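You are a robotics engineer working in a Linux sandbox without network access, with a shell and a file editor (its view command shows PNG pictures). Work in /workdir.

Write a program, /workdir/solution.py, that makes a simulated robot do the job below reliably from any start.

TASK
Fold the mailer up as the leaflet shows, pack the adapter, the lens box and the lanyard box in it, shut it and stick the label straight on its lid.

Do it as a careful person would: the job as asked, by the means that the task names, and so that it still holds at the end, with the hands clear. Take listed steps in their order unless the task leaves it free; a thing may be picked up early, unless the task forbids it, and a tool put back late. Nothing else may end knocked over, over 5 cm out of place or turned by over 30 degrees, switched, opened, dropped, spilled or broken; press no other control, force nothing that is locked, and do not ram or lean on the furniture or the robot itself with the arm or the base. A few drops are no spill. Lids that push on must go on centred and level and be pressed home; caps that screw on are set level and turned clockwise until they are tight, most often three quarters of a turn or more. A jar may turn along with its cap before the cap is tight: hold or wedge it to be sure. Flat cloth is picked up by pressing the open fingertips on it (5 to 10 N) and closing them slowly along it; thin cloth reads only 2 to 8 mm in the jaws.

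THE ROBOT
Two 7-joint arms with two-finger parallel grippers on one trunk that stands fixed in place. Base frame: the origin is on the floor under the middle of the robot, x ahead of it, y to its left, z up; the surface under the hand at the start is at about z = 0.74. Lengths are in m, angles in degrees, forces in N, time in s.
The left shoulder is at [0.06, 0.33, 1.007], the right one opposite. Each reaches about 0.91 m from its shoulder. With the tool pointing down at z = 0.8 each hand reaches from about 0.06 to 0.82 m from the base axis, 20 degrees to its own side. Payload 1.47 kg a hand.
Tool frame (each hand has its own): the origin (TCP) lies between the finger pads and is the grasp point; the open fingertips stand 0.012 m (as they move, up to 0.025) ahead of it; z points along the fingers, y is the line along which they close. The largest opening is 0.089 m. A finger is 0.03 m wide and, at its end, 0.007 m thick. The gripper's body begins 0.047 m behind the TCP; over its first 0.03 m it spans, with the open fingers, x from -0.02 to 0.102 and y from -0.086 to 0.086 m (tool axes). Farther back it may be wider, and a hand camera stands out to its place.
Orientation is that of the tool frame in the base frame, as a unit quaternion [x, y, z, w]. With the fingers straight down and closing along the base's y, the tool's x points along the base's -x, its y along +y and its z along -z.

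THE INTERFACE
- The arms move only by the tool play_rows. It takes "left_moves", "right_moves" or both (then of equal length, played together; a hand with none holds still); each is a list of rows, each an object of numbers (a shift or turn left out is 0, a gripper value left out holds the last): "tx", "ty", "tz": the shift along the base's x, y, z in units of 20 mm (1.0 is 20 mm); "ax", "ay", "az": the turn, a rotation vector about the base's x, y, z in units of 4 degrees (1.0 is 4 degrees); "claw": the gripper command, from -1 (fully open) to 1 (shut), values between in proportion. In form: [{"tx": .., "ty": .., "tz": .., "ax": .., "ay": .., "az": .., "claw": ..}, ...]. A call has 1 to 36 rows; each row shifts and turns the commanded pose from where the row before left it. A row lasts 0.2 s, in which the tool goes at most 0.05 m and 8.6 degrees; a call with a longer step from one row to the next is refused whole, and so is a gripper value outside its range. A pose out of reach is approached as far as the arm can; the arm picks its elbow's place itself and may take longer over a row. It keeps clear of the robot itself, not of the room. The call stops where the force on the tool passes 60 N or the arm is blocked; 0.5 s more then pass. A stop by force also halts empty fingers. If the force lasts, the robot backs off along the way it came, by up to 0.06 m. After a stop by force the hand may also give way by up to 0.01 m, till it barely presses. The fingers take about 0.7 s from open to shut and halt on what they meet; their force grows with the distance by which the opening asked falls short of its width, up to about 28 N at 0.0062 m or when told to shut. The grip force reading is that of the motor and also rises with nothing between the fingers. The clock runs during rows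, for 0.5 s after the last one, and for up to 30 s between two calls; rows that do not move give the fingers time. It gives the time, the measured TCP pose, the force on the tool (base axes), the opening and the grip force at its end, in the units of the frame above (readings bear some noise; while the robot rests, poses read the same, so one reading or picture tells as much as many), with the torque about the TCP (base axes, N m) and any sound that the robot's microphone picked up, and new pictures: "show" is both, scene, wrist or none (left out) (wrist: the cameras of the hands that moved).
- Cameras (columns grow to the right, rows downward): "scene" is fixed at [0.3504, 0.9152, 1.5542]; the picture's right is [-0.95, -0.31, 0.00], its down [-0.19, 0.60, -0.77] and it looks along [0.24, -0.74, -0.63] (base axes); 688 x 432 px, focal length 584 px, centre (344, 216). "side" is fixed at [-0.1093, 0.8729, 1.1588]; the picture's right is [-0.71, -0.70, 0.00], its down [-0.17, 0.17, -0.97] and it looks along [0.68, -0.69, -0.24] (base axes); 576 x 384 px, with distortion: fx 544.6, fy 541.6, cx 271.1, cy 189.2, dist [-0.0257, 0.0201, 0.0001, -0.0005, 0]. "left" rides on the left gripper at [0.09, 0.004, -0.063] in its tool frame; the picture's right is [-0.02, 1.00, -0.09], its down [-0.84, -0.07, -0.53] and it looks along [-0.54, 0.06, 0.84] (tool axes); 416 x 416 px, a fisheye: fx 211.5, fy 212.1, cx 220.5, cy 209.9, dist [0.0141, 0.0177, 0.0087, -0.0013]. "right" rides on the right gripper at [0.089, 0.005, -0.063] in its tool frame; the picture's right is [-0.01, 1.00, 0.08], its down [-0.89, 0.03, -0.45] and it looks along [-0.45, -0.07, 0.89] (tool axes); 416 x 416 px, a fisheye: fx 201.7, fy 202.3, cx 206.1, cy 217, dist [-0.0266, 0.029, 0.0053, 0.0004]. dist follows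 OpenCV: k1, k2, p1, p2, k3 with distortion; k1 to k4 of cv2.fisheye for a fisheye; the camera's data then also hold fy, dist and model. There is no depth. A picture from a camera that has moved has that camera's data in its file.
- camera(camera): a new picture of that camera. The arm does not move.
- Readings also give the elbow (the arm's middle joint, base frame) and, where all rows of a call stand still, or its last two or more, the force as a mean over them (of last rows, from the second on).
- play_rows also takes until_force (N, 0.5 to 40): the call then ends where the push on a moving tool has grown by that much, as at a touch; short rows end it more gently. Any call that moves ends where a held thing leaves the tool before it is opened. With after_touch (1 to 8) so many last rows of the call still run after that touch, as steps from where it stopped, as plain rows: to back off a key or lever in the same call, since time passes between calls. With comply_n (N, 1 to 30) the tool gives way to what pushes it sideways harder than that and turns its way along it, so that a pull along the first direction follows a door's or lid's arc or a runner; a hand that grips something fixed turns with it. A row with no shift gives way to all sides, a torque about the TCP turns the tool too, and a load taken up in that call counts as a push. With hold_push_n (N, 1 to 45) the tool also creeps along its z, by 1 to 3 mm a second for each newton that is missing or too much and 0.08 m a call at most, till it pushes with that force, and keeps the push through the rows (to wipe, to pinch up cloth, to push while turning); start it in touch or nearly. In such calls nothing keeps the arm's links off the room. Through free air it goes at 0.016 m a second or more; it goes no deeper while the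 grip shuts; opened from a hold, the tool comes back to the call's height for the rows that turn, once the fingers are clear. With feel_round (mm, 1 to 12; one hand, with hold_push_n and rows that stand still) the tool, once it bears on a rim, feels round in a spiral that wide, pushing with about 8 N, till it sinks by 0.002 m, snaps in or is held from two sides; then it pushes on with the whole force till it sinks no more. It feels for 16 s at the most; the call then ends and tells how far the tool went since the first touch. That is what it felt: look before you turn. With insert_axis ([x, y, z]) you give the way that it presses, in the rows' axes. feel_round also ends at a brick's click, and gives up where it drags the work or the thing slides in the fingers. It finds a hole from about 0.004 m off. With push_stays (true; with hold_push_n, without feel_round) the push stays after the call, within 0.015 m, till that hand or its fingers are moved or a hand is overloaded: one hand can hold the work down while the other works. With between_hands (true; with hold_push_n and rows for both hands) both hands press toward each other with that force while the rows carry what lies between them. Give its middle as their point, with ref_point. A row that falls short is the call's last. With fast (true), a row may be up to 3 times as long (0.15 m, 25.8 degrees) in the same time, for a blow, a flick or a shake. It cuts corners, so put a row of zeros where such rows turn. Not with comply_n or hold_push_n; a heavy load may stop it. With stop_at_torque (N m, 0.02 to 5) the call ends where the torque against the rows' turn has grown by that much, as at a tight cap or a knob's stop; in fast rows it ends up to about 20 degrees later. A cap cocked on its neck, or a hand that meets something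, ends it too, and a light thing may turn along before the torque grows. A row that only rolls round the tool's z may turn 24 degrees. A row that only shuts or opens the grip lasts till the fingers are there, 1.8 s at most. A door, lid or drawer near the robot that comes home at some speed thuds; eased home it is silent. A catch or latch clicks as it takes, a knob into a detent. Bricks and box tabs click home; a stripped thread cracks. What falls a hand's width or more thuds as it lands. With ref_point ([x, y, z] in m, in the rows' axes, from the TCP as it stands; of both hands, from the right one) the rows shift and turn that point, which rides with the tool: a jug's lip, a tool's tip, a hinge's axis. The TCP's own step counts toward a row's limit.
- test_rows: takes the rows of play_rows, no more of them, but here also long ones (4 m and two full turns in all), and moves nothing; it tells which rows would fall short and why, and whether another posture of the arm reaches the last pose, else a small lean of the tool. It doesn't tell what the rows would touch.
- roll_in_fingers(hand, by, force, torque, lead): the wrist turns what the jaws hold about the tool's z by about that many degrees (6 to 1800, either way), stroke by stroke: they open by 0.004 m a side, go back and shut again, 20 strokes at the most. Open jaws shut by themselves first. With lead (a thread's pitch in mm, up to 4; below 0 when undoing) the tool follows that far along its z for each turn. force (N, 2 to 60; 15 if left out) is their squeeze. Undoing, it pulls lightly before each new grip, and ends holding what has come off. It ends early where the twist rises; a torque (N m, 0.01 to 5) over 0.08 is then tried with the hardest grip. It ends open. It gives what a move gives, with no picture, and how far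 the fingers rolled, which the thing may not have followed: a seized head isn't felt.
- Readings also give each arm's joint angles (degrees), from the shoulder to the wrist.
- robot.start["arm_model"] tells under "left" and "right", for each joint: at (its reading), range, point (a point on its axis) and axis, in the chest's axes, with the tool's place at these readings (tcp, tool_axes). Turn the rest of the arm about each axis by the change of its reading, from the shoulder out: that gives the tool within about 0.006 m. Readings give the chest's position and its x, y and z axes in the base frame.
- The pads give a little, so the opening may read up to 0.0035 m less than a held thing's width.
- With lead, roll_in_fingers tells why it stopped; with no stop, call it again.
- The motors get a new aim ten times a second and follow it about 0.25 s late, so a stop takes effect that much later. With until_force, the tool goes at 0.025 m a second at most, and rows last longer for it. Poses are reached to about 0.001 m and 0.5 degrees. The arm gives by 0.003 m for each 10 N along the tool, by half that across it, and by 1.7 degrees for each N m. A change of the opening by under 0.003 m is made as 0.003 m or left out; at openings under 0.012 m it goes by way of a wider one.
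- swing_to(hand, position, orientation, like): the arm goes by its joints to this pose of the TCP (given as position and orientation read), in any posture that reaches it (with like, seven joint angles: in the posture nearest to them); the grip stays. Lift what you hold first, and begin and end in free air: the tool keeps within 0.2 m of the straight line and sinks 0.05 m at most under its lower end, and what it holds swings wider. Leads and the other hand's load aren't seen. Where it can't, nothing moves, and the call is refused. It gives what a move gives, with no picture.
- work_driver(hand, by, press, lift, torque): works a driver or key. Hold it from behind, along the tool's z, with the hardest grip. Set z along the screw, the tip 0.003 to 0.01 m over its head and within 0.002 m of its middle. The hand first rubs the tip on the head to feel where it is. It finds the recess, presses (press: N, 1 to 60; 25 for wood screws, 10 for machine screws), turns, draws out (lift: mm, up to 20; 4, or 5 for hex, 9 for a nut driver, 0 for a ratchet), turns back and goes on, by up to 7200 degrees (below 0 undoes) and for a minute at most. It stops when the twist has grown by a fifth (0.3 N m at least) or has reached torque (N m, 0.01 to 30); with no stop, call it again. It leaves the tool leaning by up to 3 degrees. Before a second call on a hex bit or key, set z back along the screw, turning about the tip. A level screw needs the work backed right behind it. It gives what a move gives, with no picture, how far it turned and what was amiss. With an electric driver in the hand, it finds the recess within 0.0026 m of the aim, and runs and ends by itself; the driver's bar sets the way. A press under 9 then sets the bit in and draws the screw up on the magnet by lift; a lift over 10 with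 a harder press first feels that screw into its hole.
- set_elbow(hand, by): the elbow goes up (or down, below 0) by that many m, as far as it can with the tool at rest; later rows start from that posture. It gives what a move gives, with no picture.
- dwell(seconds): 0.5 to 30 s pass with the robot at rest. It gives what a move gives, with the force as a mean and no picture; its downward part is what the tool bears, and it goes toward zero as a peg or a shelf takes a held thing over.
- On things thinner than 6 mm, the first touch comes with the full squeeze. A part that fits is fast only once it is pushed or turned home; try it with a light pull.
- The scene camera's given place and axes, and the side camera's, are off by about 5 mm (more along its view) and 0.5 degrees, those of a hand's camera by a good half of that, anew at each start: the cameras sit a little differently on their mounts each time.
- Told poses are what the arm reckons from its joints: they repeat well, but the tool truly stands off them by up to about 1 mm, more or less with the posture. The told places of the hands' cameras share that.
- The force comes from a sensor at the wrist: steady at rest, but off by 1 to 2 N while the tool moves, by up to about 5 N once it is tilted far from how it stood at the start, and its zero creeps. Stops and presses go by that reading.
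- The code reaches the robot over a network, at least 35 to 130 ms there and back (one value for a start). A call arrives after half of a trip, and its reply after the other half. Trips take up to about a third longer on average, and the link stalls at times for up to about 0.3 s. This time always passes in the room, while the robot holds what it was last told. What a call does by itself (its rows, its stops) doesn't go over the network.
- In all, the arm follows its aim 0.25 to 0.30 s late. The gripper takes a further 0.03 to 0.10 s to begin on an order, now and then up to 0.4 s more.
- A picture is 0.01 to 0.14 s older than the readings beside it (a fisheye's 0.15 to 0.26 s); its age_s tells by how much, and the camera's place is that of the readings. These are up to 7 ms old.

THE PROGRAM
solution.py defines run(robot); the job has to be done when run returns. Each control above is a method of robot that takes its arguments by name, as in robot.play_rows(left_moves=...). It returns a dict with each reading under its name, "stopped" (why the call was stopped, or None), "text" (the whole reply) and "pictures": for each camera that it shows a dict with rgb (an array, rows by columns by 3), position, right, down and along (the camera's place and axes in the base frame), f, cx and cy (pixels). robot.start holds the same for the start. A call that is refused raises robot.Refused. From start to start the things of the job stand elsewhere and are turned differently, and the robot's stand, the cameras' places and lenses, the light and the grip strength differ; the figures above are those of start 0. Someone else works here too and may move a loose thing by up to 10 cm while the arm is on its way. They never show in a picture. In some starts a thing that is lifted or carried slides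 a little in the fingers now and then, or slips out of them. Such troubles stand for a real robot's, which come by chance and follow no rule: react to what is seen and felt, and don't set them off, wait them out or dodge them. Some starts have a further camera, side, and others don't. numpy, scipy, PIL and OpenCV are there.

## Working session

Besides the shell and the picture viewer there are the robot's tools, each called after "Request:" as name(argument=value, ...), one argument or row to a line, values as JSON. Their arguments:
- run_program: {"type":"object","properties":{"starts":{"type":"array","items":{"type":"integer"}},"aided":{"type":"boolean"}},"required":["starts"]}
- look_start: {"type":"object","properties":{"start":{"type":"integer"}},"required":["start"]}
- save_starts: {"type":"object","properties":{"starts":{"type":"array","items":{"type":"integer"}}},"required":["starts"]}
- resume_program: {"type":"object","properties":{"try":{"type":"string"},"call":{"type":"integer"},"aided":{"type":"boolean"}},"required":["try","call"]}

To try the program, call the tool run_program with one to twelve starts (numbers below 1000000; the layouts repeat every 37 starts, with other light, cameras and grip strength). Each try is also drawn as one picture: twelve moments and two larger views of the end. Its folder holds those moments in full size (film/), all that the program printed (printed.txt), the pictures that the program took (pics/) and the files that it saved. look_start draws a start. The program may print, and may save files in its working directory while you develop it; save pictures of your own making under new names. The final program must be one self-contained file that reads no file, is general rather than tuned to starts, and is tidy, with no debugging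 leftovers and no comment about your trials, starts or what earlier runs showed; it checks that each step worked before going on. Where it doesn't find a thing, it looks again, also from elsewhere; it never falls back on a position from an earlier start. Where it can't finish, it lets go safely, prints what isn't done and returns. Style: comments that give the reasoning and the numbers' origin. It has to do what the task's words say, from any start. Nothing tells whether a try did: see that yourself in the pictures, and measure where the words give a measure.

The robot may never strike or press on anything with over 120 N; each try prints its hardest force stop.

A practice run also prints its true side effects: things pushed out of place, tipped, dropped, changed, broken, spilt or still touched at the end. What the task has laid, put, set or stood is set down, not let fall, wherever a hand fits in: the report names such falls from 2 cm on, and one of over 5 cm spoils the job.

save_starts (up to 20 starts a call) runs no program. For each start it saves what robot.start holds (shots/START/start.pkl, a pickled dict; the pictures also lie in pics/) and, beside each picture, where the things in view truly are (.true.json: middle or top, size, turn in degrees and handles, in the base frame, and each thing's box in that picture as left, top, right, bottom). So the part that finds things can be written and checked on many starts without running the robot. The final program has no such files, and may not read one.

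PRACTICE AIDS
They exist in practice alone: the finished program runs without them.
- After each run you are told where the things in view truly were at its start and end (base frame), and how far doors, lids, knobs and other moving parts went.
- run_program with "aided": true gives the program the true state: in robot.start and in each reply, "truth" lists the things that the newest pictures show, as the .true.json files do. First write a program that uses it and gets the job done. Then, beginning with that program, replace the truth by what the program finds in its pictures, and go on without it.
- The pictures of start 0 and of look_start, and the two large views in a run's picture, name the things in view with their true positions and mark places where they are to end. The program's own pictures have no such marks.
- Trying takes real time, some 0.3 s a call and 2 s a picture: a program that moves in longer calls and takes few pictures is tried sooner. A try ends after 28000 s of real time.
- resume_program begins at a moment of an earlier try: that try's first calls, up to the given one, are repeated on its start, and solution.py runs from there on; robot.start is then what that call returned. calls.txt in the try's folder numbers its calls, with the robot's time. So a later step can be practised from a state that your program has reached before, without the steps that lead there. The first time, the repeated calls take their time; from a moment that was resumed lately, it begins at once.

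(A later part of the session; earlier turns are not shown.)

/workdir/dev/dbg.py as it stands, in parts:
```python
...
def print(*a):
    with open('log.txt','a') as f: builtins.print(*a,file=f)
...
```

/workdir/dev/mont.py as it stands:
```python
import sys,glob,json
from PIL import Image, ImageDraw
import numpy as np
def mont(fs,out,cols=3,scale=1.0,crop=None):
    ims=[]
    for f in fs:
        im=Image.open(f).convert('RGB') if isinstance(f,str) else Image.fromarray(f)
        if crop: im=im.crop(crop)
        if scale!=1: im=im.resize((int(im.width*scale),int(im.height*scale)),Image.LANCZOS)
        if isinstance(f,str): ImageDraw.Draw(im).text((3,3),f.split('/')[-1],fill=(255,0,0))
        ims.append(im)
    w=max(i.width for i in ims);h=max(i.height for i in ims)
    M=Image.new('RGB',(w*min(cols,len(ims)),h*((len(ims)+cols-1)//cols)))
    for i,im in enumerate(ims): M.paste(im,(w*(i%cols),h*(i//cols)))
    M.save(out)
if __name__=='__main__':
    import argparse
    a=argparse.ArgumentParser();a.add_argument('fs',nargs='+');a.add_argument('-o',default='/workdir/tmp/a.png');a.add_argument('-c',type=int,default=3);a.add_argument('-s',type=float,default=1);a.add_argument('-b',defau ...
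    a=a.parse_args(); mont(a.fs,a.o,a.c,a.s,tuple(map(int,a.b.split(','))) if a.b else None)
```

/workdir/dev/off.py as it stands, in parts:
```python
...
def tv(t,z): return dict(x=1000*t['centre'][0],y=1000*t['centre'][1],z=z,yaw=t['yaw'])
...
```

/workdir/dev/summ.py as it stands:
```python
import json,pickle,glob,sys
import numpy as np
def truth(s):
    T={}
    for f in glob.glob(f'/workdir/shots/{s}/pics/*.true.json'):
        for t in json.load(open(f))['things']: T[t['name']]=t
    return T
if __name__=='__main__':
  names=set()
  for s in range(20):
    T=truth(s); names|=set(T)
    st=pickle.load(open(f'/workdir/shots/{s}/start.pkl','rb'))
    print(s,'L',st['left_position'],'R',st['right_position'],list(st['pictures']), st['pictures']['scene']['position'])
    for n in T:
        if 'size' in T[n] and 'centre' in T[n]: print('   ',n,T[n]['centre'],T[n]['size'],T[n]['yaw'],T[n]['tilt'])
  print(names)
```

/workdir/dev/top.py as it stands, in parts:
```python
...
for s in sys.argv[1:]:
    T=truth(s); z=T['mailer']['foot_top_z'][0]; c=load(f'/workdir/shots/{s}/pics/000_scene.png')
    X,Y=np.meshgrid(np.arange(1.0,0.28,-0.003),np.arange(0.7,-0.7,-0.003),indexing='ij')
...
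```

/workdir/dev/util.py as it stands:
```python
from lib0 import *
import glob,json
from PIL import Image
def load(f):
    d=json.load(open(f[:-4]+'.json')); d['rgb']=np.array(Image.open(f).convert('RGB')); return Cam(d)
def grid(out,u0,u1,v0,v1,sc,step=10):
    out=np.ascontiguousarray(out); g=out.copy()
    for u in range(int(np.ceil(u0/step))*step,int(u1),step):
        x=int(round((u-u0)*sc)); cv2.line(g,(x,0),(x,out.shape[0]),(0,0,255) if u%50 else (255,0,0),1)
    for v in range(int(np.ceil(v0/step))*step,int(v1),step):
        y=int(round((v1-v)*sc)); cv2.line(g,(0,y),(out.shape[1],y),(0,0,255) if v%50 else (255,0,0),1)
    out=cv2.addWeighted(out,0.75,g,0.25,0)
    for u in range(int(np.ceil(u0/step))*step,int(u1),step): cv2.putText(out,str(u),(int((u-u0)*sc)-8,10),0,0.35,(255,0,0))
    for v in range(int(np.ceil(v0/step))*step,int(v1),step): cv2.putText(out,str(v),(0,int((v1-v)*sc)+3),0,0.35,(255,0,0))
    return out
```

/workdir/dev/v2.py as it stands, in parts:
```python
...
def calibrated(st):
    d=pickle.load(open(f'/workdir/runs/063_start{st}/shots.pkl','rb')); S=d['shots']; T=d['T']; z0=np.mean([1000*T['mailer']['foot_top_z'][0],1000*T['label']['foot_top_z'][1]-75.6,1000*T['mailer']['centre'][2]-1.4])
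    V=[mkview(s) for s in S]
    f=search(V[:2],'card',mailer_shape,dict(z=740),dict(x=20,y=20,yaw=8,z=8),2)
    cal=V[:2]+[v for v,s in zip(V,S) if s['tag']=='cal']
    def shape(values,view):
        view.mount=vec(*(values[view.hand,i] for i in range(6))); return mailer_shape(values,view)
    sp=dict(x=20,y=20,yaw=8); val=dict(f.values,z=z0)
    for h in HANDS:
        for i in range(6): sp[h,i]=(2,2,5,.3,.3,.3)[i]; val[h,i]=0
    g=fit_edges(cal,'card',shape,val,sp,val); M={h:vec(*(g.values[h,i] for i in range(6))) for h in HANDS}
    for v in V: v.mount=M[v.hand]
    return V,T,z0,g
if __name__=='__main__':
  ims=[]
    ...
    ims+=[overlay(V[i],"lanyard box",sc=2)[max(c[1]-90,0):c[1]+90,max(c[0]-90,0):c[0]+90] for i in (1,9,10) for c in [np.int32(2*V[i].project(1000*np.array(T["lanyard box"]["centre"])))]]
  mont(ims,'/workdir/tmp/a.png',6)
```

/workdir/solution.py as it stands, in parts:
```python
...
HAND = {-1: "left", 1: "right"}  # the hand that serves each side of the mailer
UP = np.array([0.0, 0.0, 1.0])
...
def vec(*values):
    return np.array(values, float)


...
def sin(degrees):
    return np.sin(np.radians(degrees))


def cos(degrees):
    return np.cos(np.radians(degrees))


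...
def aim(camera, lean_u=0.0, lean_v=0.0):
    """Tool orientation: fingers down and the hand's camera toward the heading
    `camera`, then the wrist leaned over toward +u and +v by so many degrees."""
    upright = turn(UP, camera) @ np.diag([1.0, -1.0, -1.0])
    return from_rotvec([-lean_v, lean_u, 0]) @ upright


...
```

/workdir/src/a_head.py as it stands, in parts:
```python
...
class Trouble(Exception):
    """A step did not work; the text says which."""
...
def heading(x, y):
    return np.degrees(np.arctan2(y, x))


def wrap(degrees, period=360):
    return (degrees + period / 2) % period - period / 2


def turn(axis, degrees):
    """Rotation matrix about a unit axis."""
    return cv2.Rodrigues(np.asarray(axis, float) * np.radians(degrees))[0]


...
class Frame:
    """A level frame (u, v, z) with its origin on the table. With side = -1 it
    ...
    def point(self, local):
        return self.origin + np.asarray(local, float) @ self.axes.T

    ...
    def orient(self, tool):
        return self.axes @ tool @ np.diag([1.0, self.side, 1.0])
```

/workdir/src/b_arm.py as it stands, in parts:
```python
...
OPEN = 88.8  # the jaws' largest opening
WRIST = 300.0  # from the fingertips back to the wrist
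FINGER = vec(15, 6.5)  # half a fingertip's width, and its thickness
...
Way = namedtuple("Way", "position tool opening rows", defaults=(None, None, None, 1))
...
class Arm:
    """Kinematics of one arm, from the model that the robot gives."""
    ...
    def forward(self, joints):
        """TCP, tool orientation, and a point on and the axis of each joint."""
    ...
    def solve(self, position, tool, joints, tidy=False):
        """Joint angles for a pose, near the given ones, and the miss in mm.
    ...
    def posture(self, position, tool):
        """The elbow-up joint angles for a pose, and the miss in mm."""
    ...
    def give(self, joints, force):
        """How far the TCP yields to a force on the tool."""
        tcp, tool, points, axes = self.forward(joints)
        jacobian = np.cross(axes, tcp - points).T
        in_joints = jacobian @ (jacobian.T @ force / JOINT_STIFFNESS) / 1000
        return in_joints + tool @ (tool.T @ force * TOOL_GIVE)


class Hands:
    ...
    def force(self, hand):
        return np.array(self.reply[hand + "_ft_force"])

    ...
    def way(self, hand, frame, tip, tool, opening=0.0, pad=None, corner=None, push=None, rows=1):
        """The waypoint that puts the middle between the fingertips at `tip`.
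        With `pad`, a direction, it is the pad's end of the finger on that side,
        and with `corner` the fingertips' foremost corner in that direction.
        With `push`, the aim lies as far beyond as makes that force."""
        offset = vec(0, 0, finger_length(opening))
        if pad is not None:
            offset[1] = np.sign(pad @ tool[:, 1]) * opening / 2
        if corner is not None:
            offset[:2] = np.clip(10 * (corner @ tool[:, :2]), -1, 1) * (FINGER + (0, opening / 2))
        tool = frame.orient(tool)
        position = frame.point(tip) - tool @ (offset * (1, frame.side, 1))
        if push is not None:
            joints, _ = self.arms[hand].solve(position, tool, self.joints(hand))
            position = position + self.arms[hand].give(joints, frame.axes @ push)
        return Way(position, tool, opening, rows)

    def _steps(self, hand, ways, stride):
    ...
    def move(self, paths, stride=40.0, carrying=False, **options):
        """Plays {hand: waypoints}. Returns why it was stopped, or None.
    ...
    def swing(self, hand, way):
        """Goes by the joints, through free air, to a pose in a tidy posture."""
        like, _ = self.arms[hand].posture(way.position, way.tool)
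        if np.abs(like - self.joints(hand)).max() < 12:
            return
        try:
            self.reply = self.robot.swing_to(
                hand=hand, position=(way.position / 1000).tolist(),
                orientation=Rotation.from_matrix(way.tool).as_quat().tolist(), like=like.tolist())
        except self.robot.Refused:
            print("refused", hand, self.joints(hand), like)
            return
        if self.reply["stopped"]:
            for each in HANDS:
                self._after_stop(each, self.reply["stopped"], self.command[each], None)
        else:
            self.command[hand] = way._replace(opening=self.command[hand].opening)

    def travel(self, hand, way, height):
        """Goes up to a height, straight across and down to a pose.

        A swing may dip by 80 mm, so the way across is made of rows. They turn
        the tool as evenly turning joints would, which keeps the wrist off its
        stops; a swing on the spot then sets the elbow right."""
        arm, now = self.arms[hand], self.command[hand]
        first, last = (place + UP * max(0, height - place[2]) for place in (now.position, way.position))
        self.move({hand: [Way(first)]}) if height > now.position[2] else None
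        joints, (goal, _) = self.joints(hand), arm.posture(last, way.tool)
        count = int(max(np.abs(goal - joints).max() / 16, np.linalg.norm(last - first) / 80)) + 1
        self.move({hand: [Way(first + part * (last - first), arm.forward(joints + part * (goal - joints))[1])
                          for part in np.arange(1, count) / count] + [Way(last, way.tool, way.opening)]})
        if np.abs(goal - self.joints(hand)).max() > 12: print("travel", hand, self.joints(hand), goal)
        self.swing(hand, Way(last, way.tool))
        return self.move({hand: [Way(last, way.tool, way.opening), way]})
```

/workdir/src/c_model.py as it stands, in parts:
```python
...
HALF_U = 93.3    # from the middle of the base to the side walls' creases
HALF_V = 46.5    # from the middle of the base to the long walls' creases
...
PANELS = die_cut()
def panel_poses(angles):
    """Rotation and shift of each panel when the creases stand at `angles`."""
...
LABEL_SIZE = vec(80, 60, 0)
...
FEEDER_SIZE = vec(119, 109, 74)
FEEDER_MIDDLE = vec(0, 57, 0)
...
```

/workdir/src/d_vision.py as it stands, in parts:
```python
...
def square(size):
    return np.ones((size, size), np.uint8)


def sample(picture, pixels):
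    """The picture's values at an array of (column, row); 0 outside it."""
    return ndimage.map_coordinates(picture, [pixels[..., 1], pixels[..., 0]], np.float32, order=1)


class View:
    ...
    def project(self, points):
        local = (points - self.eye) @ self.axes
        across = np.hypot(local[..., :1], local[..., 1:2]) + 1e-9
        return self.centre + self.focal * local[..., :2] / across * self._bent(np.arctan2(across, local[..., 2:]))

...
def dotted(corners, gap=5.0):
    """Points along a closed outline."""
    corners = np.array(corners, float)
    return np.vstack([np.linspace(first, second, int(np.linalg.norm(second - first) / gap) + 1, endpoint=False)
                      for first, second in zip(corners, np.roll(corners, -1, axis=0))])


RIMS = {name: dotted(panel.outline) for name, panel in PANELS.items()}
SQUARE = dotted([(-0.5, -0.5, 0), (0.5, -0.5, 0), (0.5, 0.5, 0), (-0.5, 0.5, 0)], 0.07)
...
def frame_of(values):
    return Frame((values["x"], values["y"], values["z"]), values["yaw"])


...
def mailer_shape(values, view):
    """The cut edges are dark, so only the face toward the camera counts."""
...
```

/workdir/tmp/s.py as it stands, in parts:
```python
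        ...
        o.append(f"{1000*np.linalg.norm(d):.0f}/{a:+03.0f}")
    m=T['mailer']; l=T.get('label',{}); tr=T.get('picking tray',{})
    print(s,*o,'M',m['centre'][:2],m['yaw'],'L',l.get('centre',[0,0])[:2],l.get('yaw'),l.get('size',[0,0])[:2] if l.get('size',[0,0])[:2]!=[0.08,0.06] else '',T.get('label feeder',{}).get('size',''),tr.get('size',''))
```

```bash
cd /workdir && for r in 054_start0 055_start0 056_start0 059_start74; do echo == $r; sed 's/ [LR][A-Z][A-Z]=[0-9]*//g; s/  */ /g' runs/$r/log.txt | cut -c1-230 | tail -14; done 2>&1 | head -70; cd dev; python - <<'E'
from off import *
st=pickle.load(open('/workdir/shots/0/start.pkl','rb')); A=Arm(st,'right')
def j4(F,tip,sk,pitch,cam=0):
    tool=F.orient(turn(UP,sk)@aim(cam,0,pitch-90)); j,m=A.posture(F.point(tip)-24*tool[:,2],tool); return f'{j[3]:.0f}/{j[5]:.0f}/{j[6]:.0f}' if m<1 else '--'
for s in range(37):
    T=truth(s); l=T.get('label')
    if l: print(s,l['centre'][:2],l['yaw'],[j4(Frame(1000*np.array(l['centre']),l['yaw']),(33,-15,0),k,6) for k in (0,45,90)])
for b in ((460,-100),(460,0),(460,100),(560,-100),(560,0),(560,100)): print(b,[j4(Frame((*b,740),-90),(48,-15,72),k,18) for k in (0,45,90)])
E
```

```text
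== 054_start0
[-3.3 5.1 26.1]
26 42 [ -4.4 13.1 -40.2] [-807.7 367.9 100. ] w0.3 [-14.4 -7.2 6.1] 32.2
28 44 [ -4.5 12.5 -41.5] [-778. 339.3 180. ] w0.3 [-14.5 -7. 7.2] 32.5
30 48 [ -6.1 16.4 -44.8] [-903.1 331.9 240. ] w0.3 [-14.6 -6.5 8.3] 33.0
32 0 [-0.2 -0. -0.1] [ 22.3 2.1 -40. ] w0.3 [-17.4 -6.4 32.6] 26.2
24 end [ 0.1 -0.6 -0.4] 0.3 label [ 0.8 0.5 31.5] 0.0 5 tip [-17.4 -6.4 32.6] feeder [ 4.2 -3.2 -0.5] 2.0 0
== 055_start0
7 pinched [-0.3 0.1 0.1] [-1.3 -0.4 -0.1] 0.3 label [0. 0. 0.5] 0.0 0 [0.815, 0.818] tip [-18.4 -7.1 -0.5] feeder [-0.2 0.5 -0.5] 0.0 0
== 056_start0
12 held [-3.1 4.5 25.2] [ 2.4 2.6 -0.3] 0.3 label [0. 0. 0.5] 0.0 0 [0.815, 0.818] tip [-18.8 -7.2 -0.3] feeder [-0.2 0.5 -0.5] 0.0 0
 [27] STOP stopped in row 4 (left hand): the force on the tool passed its limit at 107 N (the readings are from after the stop); the commanded pose is now the me
30 free [-0.5 0.3 0.2] [-0.9 0. -0.3] 0.3 label [ 0.7 -37.7 59.5] 2.0 5 [0.872, 0.878] tip [-18. -46.8 59.4] feeder [ 6.1 -3.7 -0.5] 3.0 0
across left 0 [ 34.4 9.9 -5.4 113.9 1.1 56.3 114.3] [ 29.3 9.8 0. 113.9 0. 56.3 115.3]
35 over [-0.4 0. -0.1] [-1. -0.3 -0.1] 0.3 label [ 15.7 5.1 146. ] 2.0 10 [0.878, 0.894] tip [ -2.6 -5.1 146.7] feeder [ 6.1 -3.7 -0.5] 3.0 0
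37 near [-0.7 -0.1 -0.3] [-1.1 -0.1 -0.1] 0.3 label [15.7 5.1 74. ] 2.0 10 [0.807, 0.822] tip [-3. -4.4 75.3] feeder [ 6.1 -3.7 -0.5] 3.0 0
39 laid [-0.3 -0.1 0. ] [-1. -0.1 0.2] 0.3 label [15.7 5.1 71. ] 2.0 11 [0.803, 0.819] tip [-3.1 -4.6 71.7] feeder [ 6.1 -3.7 -0.5] 3.0 0
41 tacked [-1.5 1.3 8.6] [ 1.2 -0.6 -1.8] 0.3 label [15.7 5.1 71. ] 2.0 36 [0.799, 0.823] tip [-2.7 -3.5 71.1] feeder [ 6.1 -3.7 -0.5] 3.0 0
43 off [-1.4 1.1 8.2] [-0.9 -0.1 0. ] 5.6 label [15.9 2.1 62. ] 2.0 6 [0.799, 0.804] tip [ -3. -70.6 152.1] feeder [ 6.1 -3.7 -0.5] 3.0 0
45 up [-0.4 0.4 -0.1] [-0.9 -0.2 0.1] 5.6 label [15.9 2.1 59. ] 2.0 3 [0.797, 0.801] tip [ -3. -70.6 152.1] feeder [ 6.1 -3.7 -0.5] 3.0 0
47 dab [-0.1 -0.3 6.6] [-1.1 -0.3 -0.2] 5.6 label [15.9 2.1 59. ] 2.0 3 [0.797, 0.801] tip [ -2.9 -70.6 152.1] feeder [ 6.1 -3.7 -0.5] 3.0 0
49 up [-0.4 0.1 -0.1] [-1.3 -0.2 -0.1] 5.6 label [15.9 2.1 59. ] 2.0 3 [0.797, 0.801] tip [ -2.9 -70.6 152.1] feeder [ 6.1 -3.7 -0.5] 3.0 0
51 dab [-0.1 0.4 6.2] [-1. -0.1 0. ] 5.6 label [15.9 2.1 59. ] 2.0 3 [0.797, 0.801] tip [ -3. -70.6 152.1] feeder [ 6.1 -3.7 -0.5] 3.0 0
53 up [-0.7 -0.1 -0.1] [-1. -0.3 -0.2] 5.6 label [16. 1.1 59. ] 2.0 3 [0.797, 0.801] tip [ -3. -70.6 152.1] feeder [ 6.1 -3.7 -0.5] 3.0 0
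== 059_start74
3389 36 -13
0 2 [0.4 0.3 2.4] w0.3 [ 35.8 -12.6 0.5] T[-335. 26.5 -150. ]
1 1 [-0.7 0.7 0. ] w0.3 [ 35.7 -12.5 0.9] T[-431.4 -45.5 -140. ]
2 2 [-0.6 0.3 -1.9] w0.3 [ 35.7 -12.5 0.9] T[-454.7 -83.7 -100. ]
3 2 [-0.1 -1.5 -0.4] w0.3 [ 36. -12.3 3.8] T[-322.2 -12.7 -130. ]
4 1 [-0.8 -0.2 -0.1] w0.3 [ 35.8 -12.4 4.2] T[-375.2 -22.2 -190. ]
11 end [-1.6 -1.4 2.6] 0.3 label [0. 0. 2.5] 0.0 7 tip [ 35.8 -12.4 4.2] feeder [-0.1 -0. -0.5] 0.0 0
0 [0.601, -0.356] -122.0 ['146/79/-96', '151/80/-87', '118/86/-67']
1 [0.653, -0.31] -67.0 ['133/73/-80', '95/88/-57', '--']
2 [0.542, -0.425] -84.0 ['154/81/-87', '120/88/-68', '63/119/-53']
3 [0.628, -0.334] -52.0 ['125/76/-72', '74/101/-50', '--']
4 [0.506, -0.403] -69.0 ['150/82/-86', '111/94/-67', '51/129/-56']
5 [0.576, -0.276] -71.0 ['151/81/-88', '119/85/-69', '60/117/-51']
6 [0.668, -0.244] -97.0 ['126/-87/95', '129/74/-76', '84/94/-53']
7 [0.555, -0.272] -109.0 ['155/83/-91', '155/83/-89', '121/88/-70']
8 [0.44, -0.524] -122.0 ['--', '150/83/-83', '111/99/-67']
9 [0.475, -0.405] -100.0 ['174/93/-92', '146/84/-81', '106/102/-67']
10 [0.499, -0.389] -123.0 ['164/86/-87', '164/86/-93', '130/89/-74']
11 [0.674, -0.142] -67.0 ['119/-82/84', '103/78/-61', '--']
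12 [0.597, -0.309] -68.0 ['144/78/-85', '108/88/-63', '--']
13 [0.544, -0.302] -108.0 ['160/85/-89', '155/83/-88', '119/90/-69']
14 [0.589, -0.518] -73.0 ['128/76/-74', '79/100/-52', '--']
15 [0.549, -0.177] -56.0 ['151/79/-86', '117/87/-66', '55/121/-50']
16 [0.535, -0.432] -92.0 ['158/84/-90', '127/85/-72', '77/112/-57']
17 [0.573, -0.377] -88.0 ['155/81/-89', '126/83/-71', '74/111/-54']
18 [0.658, -0.22] -59.0 ['131/71/-79', '93/88/-55', '--']
19 [0.554, -0.367] -126.0 ['153/81/-95', '161/83/-89', '129/86/-72']
20 [0.637, -0.339] -108.0 ['145/76/-94', '137/76/-80', '96/92/-58']
21 [0.561, -0.431] -101.0 ['158/82/-90', '134/81/-74', '87/105/-57']
22 [0.545, -0.553] -118.0 ['--', '132/80/-76', '86/102/-57']
23 [0.489, -0.579] -69.0 ['125/82/-72', '73/110/-54', '--']
24 [0.562, -0.487] -112.0 ['--', '136/80/-76', '90/101/-57']
25 [0.706, -0.307] -41.0 ['100/75/-61', '--', '--']
26 [0.596, -0.295] -97.0 ['--', '139/79/-80', '96/97/-59']
27 [0.602, -0.401] -116.0 ['151/79/-93', '144/78/-82', '105/92/-61']
28 [0.655, -0.219] -102.0 ['138/74/-97', '136/74/-81', '98/88/-58']
29 [0.591, -0.362] -103.0 ['--', '139/79/-79', '96/97/-59']
30 [0.581, -0.395] -68.0 ['139/78/-81', '98/94/-60', '--']
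31 [0.527, -0.247] -69.0 ['160/84/-90', '129/85/-72', '80/112/-58']
32 [0.655, -0.477] -54.0 ['105/78/-62', '--', '--']
33 [0.61, -0.292] -93.0 ['--', '134/78/-75', '88/100/-55']
34 [0.582, -0.247] -95.0 ['154/82/-91', '142/79/-82', '102/94/-62']
35 [0.481, -0.373] -79.0 ['164/86/-93', '130/88/-74', '85/113/-63']
36 [0.695, -0.307] -80.0 ['132/69/-85', '103/79/-60', '--']
(460, -100) ['162/65/-98', '165/65/-84', '135/76/-68']
(460, 0) ['148/65/-105', '158/61/-86', '136/70/-68']
(460, 100) ['131/64/-114', '145/-82/89', '130/65/-66']
(560, -100) ['148/59/-100', '146/59/-78', '115/78/-59']
(560, 0) ['136/58/-108', '141/54/-81', '115/71/-59']
(560, 100) ['120/58/-116', '130/-70/88', '111/65/-57']
```

```bash
cd /workdir
python - <<'E'
p='/workdir/src/b_arm.py'; s=open(p).read()
s=s.replace('''        position = frame.point(tip) - tool @ (offset * (1, frame.side, 1))
        if push is not None:
            joints, _ = self.arms[hand].solve(position, tool, self.joints(hand))
            position = position + self.arms[hand].give(joints, frame.axes @ push)
        return Way(position, tool, opening, rows)
''','''        way = Way(frame.point(tip) - tool @ (offset * (1, frame.side, 1)), tool, opening, rows)
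        return way if push is None else self.pushing(hand, way, frame.axes @ push)

    def pushing(self, hand, way, force):
        """The waypoint moved as far into the work as makes that force."""
        joints, _ = self.arms[hand].solve(way.position, way.tool, self.joints(hand))
        return way._replace(position=way.position + self.arms[hand].give(joints, force))
''').replace('''        and with `corner` the fingertips' foremost corner in that direction.
        With `push`, the aim lies as far beyond as makes that force."""''','''        and with `corner` the fingertips' foremost corner in that direction."""''')
s=s.replace('''        self.move({hand: [Way(first)]}) if height > now.position[2] else None
        joints, (goal, _) = self.joints(hand), arm.posture(last, way.tool)
        count = int(max(np.abs(goal - joints).max() / 16, np.linalg.norm(last - first) / 80)) + 1
        self.move({hand: [Way(first + part * (last - first), arm.forward(joints + part * (goal - joints))[1])
                          for part in np.arange(1, count) / count] + [Way(last, way.tool, way.opening)]})
        if np.abs(goal - self.joints(hand)).max() > 12: print("travel", hand, self.joints(hand), goal)
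        self.swing(hand, Way(last, way.tool))
        return self.move({hand: [Way(last, way.tool, way.opening), way]})
''','''        joints, (goal, _) = self.joints(hand), arm.posture(last, way.tool)
        count = int(max(np.abs(goal - joints).max() / 24, np.linalg.norm(last - first) / 120)) + 1
        across = [Way(first + part * (last - first), arm.forward(joints + part * (goal - joints))[1])
                  for part in np.arange(1, count) / count]
        stopped = self.move({hand: [Way(first), *across, way._replace(position=last)]}, carrying=carrying)
        if stopped and "out of reach" not in stopped:
            return stopped
        self.swing(hand, Way(last, way.tool))
        if np.allclose(self.command[hand].position, way.position):
            return None
        return self.move({hand: [way._replace(position=last), way]}, carrying=carrying)
''').replace("def travel(self, hand, way, height):","def travel(self, hand, way, height, carrying=False):")
s=s.replace('''            print("refused", hand, self.joints(hand), like)\n''','').replace(".max() < 12:",".max() < 20:").replace("WRIST = 300.0","WRIST = 270.0")
open(p,'w').write(s)

p='/workdir/src/d_vision.py'; s=open(p).read()
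s+='''

def labelled_shape(values, view):
    """The mailer with the label on it or, tilted, in a hand above it. The
    label's place is that of its middle in the mailer's frame."""
    turned = values["tilt"] @ turn(UP, values["turn"])
    label = SQUARE * LABEL_SIZE @ turned.T + (values["u"], values["v"], values["height"])
    return mailer_shape(values, view) + [(frame_of(values).point(label), 0)]


def flap_angle(view, mailer, name):
    """The angle of a flap that is seen against other card, by its dark cut edge."""
    chroma = np.ptp(view.colours, axis=2)
    around = cv2.morphologyEx(chroma, cv2.MORPH_CLOSE, square(7))
    lines = cv2.GaussianBlur(view.known * (around - chroma) / (around + 0.1), (0, 0), 1.2)

    def darkness(angle):
        rotation, shift = panel_poses({**mailer, name: angle})[name]
        return sample(lines, view.project(frame_of(mailer).point(RIMS[name] @ rotation.T + shift))).mean()

    return max(range(-10, 150, 2), key=darkness)
'''
open(p,'w').write(s)
E
cat > src/e_plan.py <<'E'


# ---------------------------------------------------------------- finding room

def area(u_from, u_to, v_from, v_to):
    return dotted([(u_from, v_from, 0), (u_to, v_from, 0), (u_to, v_to, 0), (u_from, v_to, 0)], 25)


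def lack(room, wanted):
    """A cost that rises as the room falls short of what is wanted."""
    return (np.maximum(wanted - room, 0) / 10) ** 2


PINCH_U = 203.0  # here an inner side wall is narrow enough for the open jaws
BLANK = np.vstack([dotted(panel.outline, 40) for panel in PANELS.values()])
BASE = area(-HALF_U, HALF_U, -HALF_V, HALF_V)
# What the card and the hands sweep, in the mailer's frame: first within the
# height of the tray's things, then within that of the feeder. There is not
# always room for all at once, so the mailer may shift once its left side is up.
FLAT_WORK = (np.vstack([BLANK, area(-190, -80, 205, 245), area(-165, -90, -105, 105), area(185, 220, -55, 55)]),
             np.vstack([area(-240, -100, -120, 280), area(90, 225, -100, 90)]))
BOX_WORK = (np.vstack([area(-165, 220, -55, 55), area(-150, 165, -105, 105)]),
            np.vstack([area(-250, 285, -115, 115), area(-130, 200, 115, 170)]))

# A hand that pinches the blank's wall on one side, its camera toward a heading.
Pinch = namedtuple("Pinch", "side wall camera")


class Floorplan:
    """Chooses where the mailer is worked on, and how the blank gets there."""

    CELL, CORNER, CELLS = 3, vec(0, -750), (400, 500)
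    X, Y, YAW = np.arange(390, 750, 15), np.arange(-330, 270, 15), np.arange(-180, 180, 7.5)

    def __init__(self, tray, tall, table, shoulders):
        """`tray` and `table` are points that span them; `tall` is a list of such."""
        self.shoulders = shoulders
        self.tall = self._distances(tall)
        self.low = np.minimum(self.tall, self._distances([tray]))
        self.table = -self._distances([table])
        self.x, self.y, self.yaw = np.meshgrid(self.X, self.Y, self.YAW, indexing="ij")

    def _distances(self, things):
        """Each cell's distance from the things' hulls, below 0 within them."""
        taken = np.zeros(self.CELLS, np.uint8)
        for points in things:
            cells = np.int32(np.round((points[:, :2] - self.CORNER) / self.CELL))
            cv2.fillConvexPoly(taken, cv2.convexHull(cells[:, ::-1].copy()), 1)
        return self.CELL * (ndimage.distance_transform_edt(1 - taken) - ndimage.distance_transform_edt(taken))

    def room(self, distances, points):
        """For each pose of the mailer, the least distance at these points of it."""
        least = np.zeros(self.x.shape)
        for index, yaw in enumerate(self.YAW):
            turned = (points @ turn(UP, yaw).T)[:, :2] - self.CORNER
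            rows, columns = (np.clip(np.int32((turned[:, [axis]] + line) / self.CELL + 0.5), 0, self.CELLS[axis] - 1)
                             for axis, line in enumerate((self.X, self.Y)))
            least[..., index] = distances[rows[:, :, None], columns[:, None]].min(axis=0)
        return least

    def work_cost(self, swept):
        """Both arms work at ease on a mailer that faces them half a metre ahead."""
        unease = ((self.x - 505) / 60) ** 2 + (self.y / 80) ** 2 + (wrap(self.yaw + 90) / 15) ** 2
        return (unease + unease**2 / 2 + 3 * lack(self.room(self.low, swept[0]), 12)
                + 3 * lack(self.room(self.tall, swept[1]), 12) + lack(self.room(self.table, BASE), 25))

    def frame(self, node, z):
        return Frame((self.x.flat[node], self.y.flat[node], z), self.yaw.flat[node])

    def distance(self, frame):
        """Each pose's distance from this one; a degree moves the blank's ends by 3 mm."""
        return np.linalg.norm([self.x - frame.origin[0], self.y - frame.origin[1],
                               3 * wrap(self.yaw - frame.yaw)], axis=0)

    def box_place(self, frame):
        return self.frame(np.argmin(self.work_cost(BOX_WORK) + self.distance(frame) / 40), frame.origin[2])

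    def _strain(self, pinch):
        """What it costs to hold the blank so at each pose."""
        u, outward = pinch.wall * PINCH_U, cos(pinch.camera)
        back = (self.shoulders[pinch.side][:2, None, None, None]
                - (self.x + u * cos(self.yaw), self.y + u * sin(self.yaw)))
        reach = np.hypot(*back)
        # The wrist's last joint meets its stops when the camera points at the shoulder.
        off_stop = np.abs(wrap(self.yaw + pinch.camera - heading(*back)))
        hand = np.vstack([area(u - 25, u + 25, -86, 86), [(u + 110 * outward, 0, 0)]])
        return (lack(700 - reach, 25) + lack(reach, 280) + lack(3 * off_stop, 75)
                + lack(self.room(self.tall, hand), 20) + lack(self.room(self.low, area(u - 15, u + 15, -52, 52)), 15))

    def next_carry(self, frame):
        """The pinch and the poses of the first leg of the cheapest way to the
        work place, or None once the blank lies there. The graph has a layer of
        poses for each pinch, joined by a first one in which the blank lies free."""
        cost, start = self.work_cost(FLAT_WORK) + 0.01 * self.work_cost(BOX_WORK), np.argmin(self.distance(frame))
        if cost.flat[start] < cost.min() + 0.7:
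            return None
        crowding = (1 + lack(self.room(self.low, BLANK), 20) ** 2
                    + lack(self.room(self.table, area(-60, 60, 0, 110)), 20) ** 2)
        pinches = [Pinch(*each) for each in product(HAND, HAND, (0, 180))]
        free, links = np.arange(cost.size).reshape(cost.shape), []
        for layer, pinch in enumerate(pinches, 1):
            nodes, strain = free + layer * cost.size, self._strain(pinch) ** 2
            usable, toll = strain < 200, crowding + strain
            links.append((20 + 5 * strain[usable], free[usable], nodes[usable]))
            for axis in range(3):
                joined = usable & np.roll(usable, 1, axis)
                if axis < 2:  # only the yaw wraps round
                    joined[(slice(None),) * axis + (0,)] = False
                links.append(((toll + np.roll(toll, 1, axis))[joined], nodes[joined], np.roll(nodes, 1, axis)[joined]))
        tolls, *ends = map(np.concatenate, zip(*links))
        graph = sparse.csr_matrix((tolls, ends), shape=[(len(pinches) + 1) * cost.size] * 2)
        _, following = dijkstra(graph, directed=False, indices=np.argmin(cost), return_predecessors=True)
        leg = [following[start]]
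        if leg[0] < 0:
            raise Trouble("no hand can bring the blank to a place to work at")
        while following[leg[-1]] >= cost.size:
            leg.append(following[leg[-1]])
        return pinches[leg[0] // cost.size - 1], [self.frame(node % cost.size, frame.origin[2]) for node in leg]
E
cat > dev/p1.py <<'E'
from off import *
import util
def layout(s):
    T=truth(s)
    for k in (37,74): 
        for n,t in truth(s+k).items(): T.setdefault(n,t)
    z=1000*T['mailer']['foot_top_z'][0]; M=frame_of(tv(T['mailer'],z)); c=util.load(f'/workdir/shots/{s}/pics/000_scene.png')
    tr=T['picking tray']; tray=frame_of(tv(tr,z)).point(SQUARE*1000*np.array(tr['size'])); G=frame_of(tv(T['label'],z))
    feeder=G.point(SQUARE*FEEDER_SIZE+FEEDER_MIDDLE); label=G.point(SQUARE*LABEL_SIZE)
    X,Y=np.meshgrid(np.arange(1100,250,-3),np.arange(650,-650,-3),indexing='ij'); P=np.stack([X,Y,X*0+z],-1)
    im=np.ascontiguousarray(c.sample(P/1000))
    return T,M,tray,feeder,label,im
def px(P): return np.int32(np.stack([(650-P[:,1])/3,(1100-P[:,0])/3],-1))
if __name__=='__main__':
  ims=[]
  for s in map(int,sys.argv[1:]):
    T,M,tray,feeder,label,im=layout(s); t0=time.time()
    leaf=[]
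    if s in LEAF: leaf=[]
    P=Floorplan(tray,[feeder,label]+leaf,np.vstack([tray,feeder,M.point(BLANK*0.9)]),{-1:vec(60,330),1:vec(60,-330)})
    F=M; legs=[]
    try:
      while (c:=P.next_carry(F)) and len(legs)<5:
        rm=P.room(P.low,BLANK); legs.append((tuple(c[0]),len(c[1]),int(min(rm.flat[np.argmin(P.distance(f))] for f in c[1])),round(float(max(P._strain(c[0]).flat[[np.argmin(P.distance(f)) for f in c[1]]])),1))); F=c[1][-1]
    except Trouble as e: legs.append(e)
    B=P.box_place(F); a=np.argmin(P.distance(F)); b=np.argmin(P.distance(B))
    rooms=lambda W,n:[int(P.room(d,w).flat[n]) for d,w in((P.low,W[0]),(P.tall,W[1]),(P.table,BASE))]
    print(s,legs,'A',F.origin[:2],F.yaw,rooms(FLAT_WORK,a),'B',B.origin[:2],B.yaw,rooms(BOX_WORK,b),f'{time.time()-t0:.0f}s')
    for p in PANELS.values(): cv2.polylines(im,[px(F.point(p.outline))],True,(255,0,0))
    cv2.polylines(im,[px(B.point(BASE))],True,(0,0,255)); cv2.polylines(im,[px(feeder)],True,(0,255,0)); cv2.putText(im,str(s),(5,20),0,0.7,(255,0,0),2); ims.append(im)
  mont(ims,'/workdir/tmp/a.png',4)
E
cd dev && sed -i '/if s in LEAF/d' p1.py && python p1.py $(seq 0 36)
```

```text
0 [((1, 1, 180), 5, 48, 0.0)] A [555. -15.] -90.0 [49, 66, 21] B [555.   0.] -90.0 [81, 21, 18] 1sTraceback (most recent call last):
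  File "/workdir/dev/p1.py", line 17, in <module>
    T,M,tray,feeder,label,im=layout(s); t0=time.time()
                             ~~~~~~^^^
  File "/workdir/dev/p1.py", line 8, in layout
    tr=T['picking tray']; tray=frame_of(tv(tr,z)).point(SQUARE*1000*np.array(tr['size'])); G=frame_of(tv(T['label'],z))
       ~^^^^^^^^^^^^^^^^
KeyError: 'picking tray'
```

```bash
cd /workdir/dev && python - <<'E'
s=open('p1.py').read()
s=s.replace('''    T,M,tray,feeder,label,im=layout(s); t0=time.time()
    leaf=[]
''','''    try: T,M,tray,feeder,label,im=layout(s); t0=time.time()
    except KeyError as e: print(s,e); continue
    g=np.median(im[150:200,150:280].reshape(-1,3)[np.ptp(im[150:200,150:280].reshape(-1,3),axis=1)<50],axis=0)
    h=cv2.cvtColor(np.float32(im/g),cv2.COLOR_RGB2HSV); m=np.uint8((abs(h[...,0]-43)<23)&(h[...,1]>0.4)&(h[...,2]>.3)); b=np.zeros_like(m)
    for p in PANELS.values(): cv2.fillPoly(b,[px(M.point(p.outline))],1)
    m[cv2.dilate(b,square(11))>0]=0; m[160:]=0; q=np.argwhere(cv2.medianBlur(m,3)); q=np.stack([1100-3*q[:,0],650-3*q[:,1]],-1)
    leaf=[np.vstack([q+35*vec(cos(a),sin(a)) for a in range(0,360,45)])] if len(q) else []
    if leaf: cv2.polylines(im,[cv2.convexHull(px(leaf[0]))],True,(0,255,0))
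''')
open('p1.py','w').write(s)
E
python p1.py $(seq 0 36) | sed 's/\[ */[/g; s/  */ /g; s/\. / /g; s/\.\]/]/g'
```

```text
0 [((1, 1, 180), 6, 6, 0.0)] A [555 0] -90.0 [35, 15, 18] B [555 0] -90.0 [81, 21, 18] 1s
1 'picking tray'
2 'picking tray'
3 [((1, 1, 180), 6, 45, 0.0)] A [495 15] -90.0 [71, 45, 42] B [495 30] -90.0 [101, 12, 44] 1s
4 [((1, 1, 180), 8, 4, 0.0)] A [510 0] -90.0 [24, 17, 27] B [510 0] -90.0 [65, 21, 27] 1s
5 'picking tray'
6 [((-1, -1, 180), 6, 12, 0.3)] A [510 45] -82.5 [12, 18, 18] B [540 45] -97.5 [55, 12, 25] 1s
7 [((1, 1, 180), 37, -6, 0.2)] A [450 -30] -97.5 [20, 12, 21] B [465 30] -105.0 [3, 9, 21] 1s
8 'picking tray'
9 'picking tray'
10 'picking tray'
11 [((-1, -1, 180), 6, 9, 1.2)] A [555 135] -75.0 [12, 6, 4] B [555 165] -97.5 [21, 3, 3] 1s
12 [((1, 1, 180), 14, -4, 0.0)] A [525 0] -67.5 [24, 9, 6] B [510 75] -90.0 [15, 20, 21] 1s
13 [((1, 1, 180), 14, 21, 0.0)] A [480 15] -82.5 [42, 24, 39] B [495 45] -82.5 [75, 15, 51] 1s
14 [((1, 1, 180), 33, 6, 0.0)] A [585 -135] -105.0 [3, 63, 15] B [585 -105] -105.0 [10, 31, 6] 1s
15 [((-1, -1, 0), 12, -21, 0.0)] A [495 150] -75.0 [18, 12, 16] B [510 210] -82.5 [51, 6, 39] 1s
16 [((1, 1, 180), 12, 10, 0.0)] A [540 -60] -97.5 [10, 51, 42] B [525 -45] -97.5 [29, 30, 27] 1s
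17 [((1, 1, 180), 8, -36, 0.0)] A [510 15] -75.0 [21, 9, 12] B [525 15] -82.5 [75, 51, 30] 1s
18 [((1, 1, 180), 4, 18, 0.0)] A [540 105] -75.0 [24, 24, 18] B [525 135] -82.5 [51, 6, 13] 1s
19 [((1, 1, 180), 14, 20, 0.0)] A [540 0] -90.0 [63, 32, 27] B [540 0] -90.0 [99, 33, 27] 1s
20 [((1, 1, 180), 5, 30, 0.0)] A [570 0] -90.0 [12, 30, 15] B [585 15] -90.0 [46, 12, 27] 1s
21 [((1, 1, 180), 7, 15, 0.0)] A [510 -30] -90.0 [15, 56, 29] B [510 -30] -90.0 [63, 57, 29] 1s
22 'picking tray'
23 [((1, 1, 180), 5, -15, 0.0)] A [480 -135] -90.0 [9, 52, 21] B [495 -90] -90.0 [9, 78, 39] 1s
24 'picking tray'
25 [((1, 1, 180), 7, 3, 0.0)] A [525 30] -82.5 [42, 15, 20] B [525 30] -82.5 [95, 8, 20] 1s
26 [((1, 1, 180), 7, 36, 0.0)] A [465 0] -82.5 [39, 12, 55] B [480 45] -90.0 [69, 10, 84] 1s
27 [((1, 1, 180), 7, -27, 0.2)] A [555 -105] -82.5 [12, 13, 20] B [555 -60] -82.5 [15, 9, 27] 1s
28 [((-1, -1, 180), 8, -22, 0.0)] A [555 60] -75.0 [15, 18, 6] B [555 120] -82.5 [75, 12, 21] 1s
29 [((1, 1, 180), 4, -12, 0.0)] A [495 -45] -82.5 [12, 18, 12] B [510 0] -90.0 [56, 21, 27] 1s
30 'picking tray'
31 [((-1, -1, 180), 7, 18, 0.0)] A [510 75] -82.5 [18, 12, 84] B [510 135] -82.5 [20, 13, 84] 1s
32 'picking tray'
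33 'picking tray'
34 [((1, 1, 180), 8, -21, 0.0)] A [525 60] -90.0 [12, 24, 31] B [525 105] -90.0 [75, 9, 27] 1s
35 'picking tray'
36 [((1, 1, 180), 3, 15, 0.0)] A [570 60] -90.0 [9, 15, 16] B [570 60] -90.0 [66, 21, 16] 1s
```

```bash
cd /workdir/dev && python p1.py 7 11 14 15 17 28 12 36 >/dev/null
```

```text
(no output)
```

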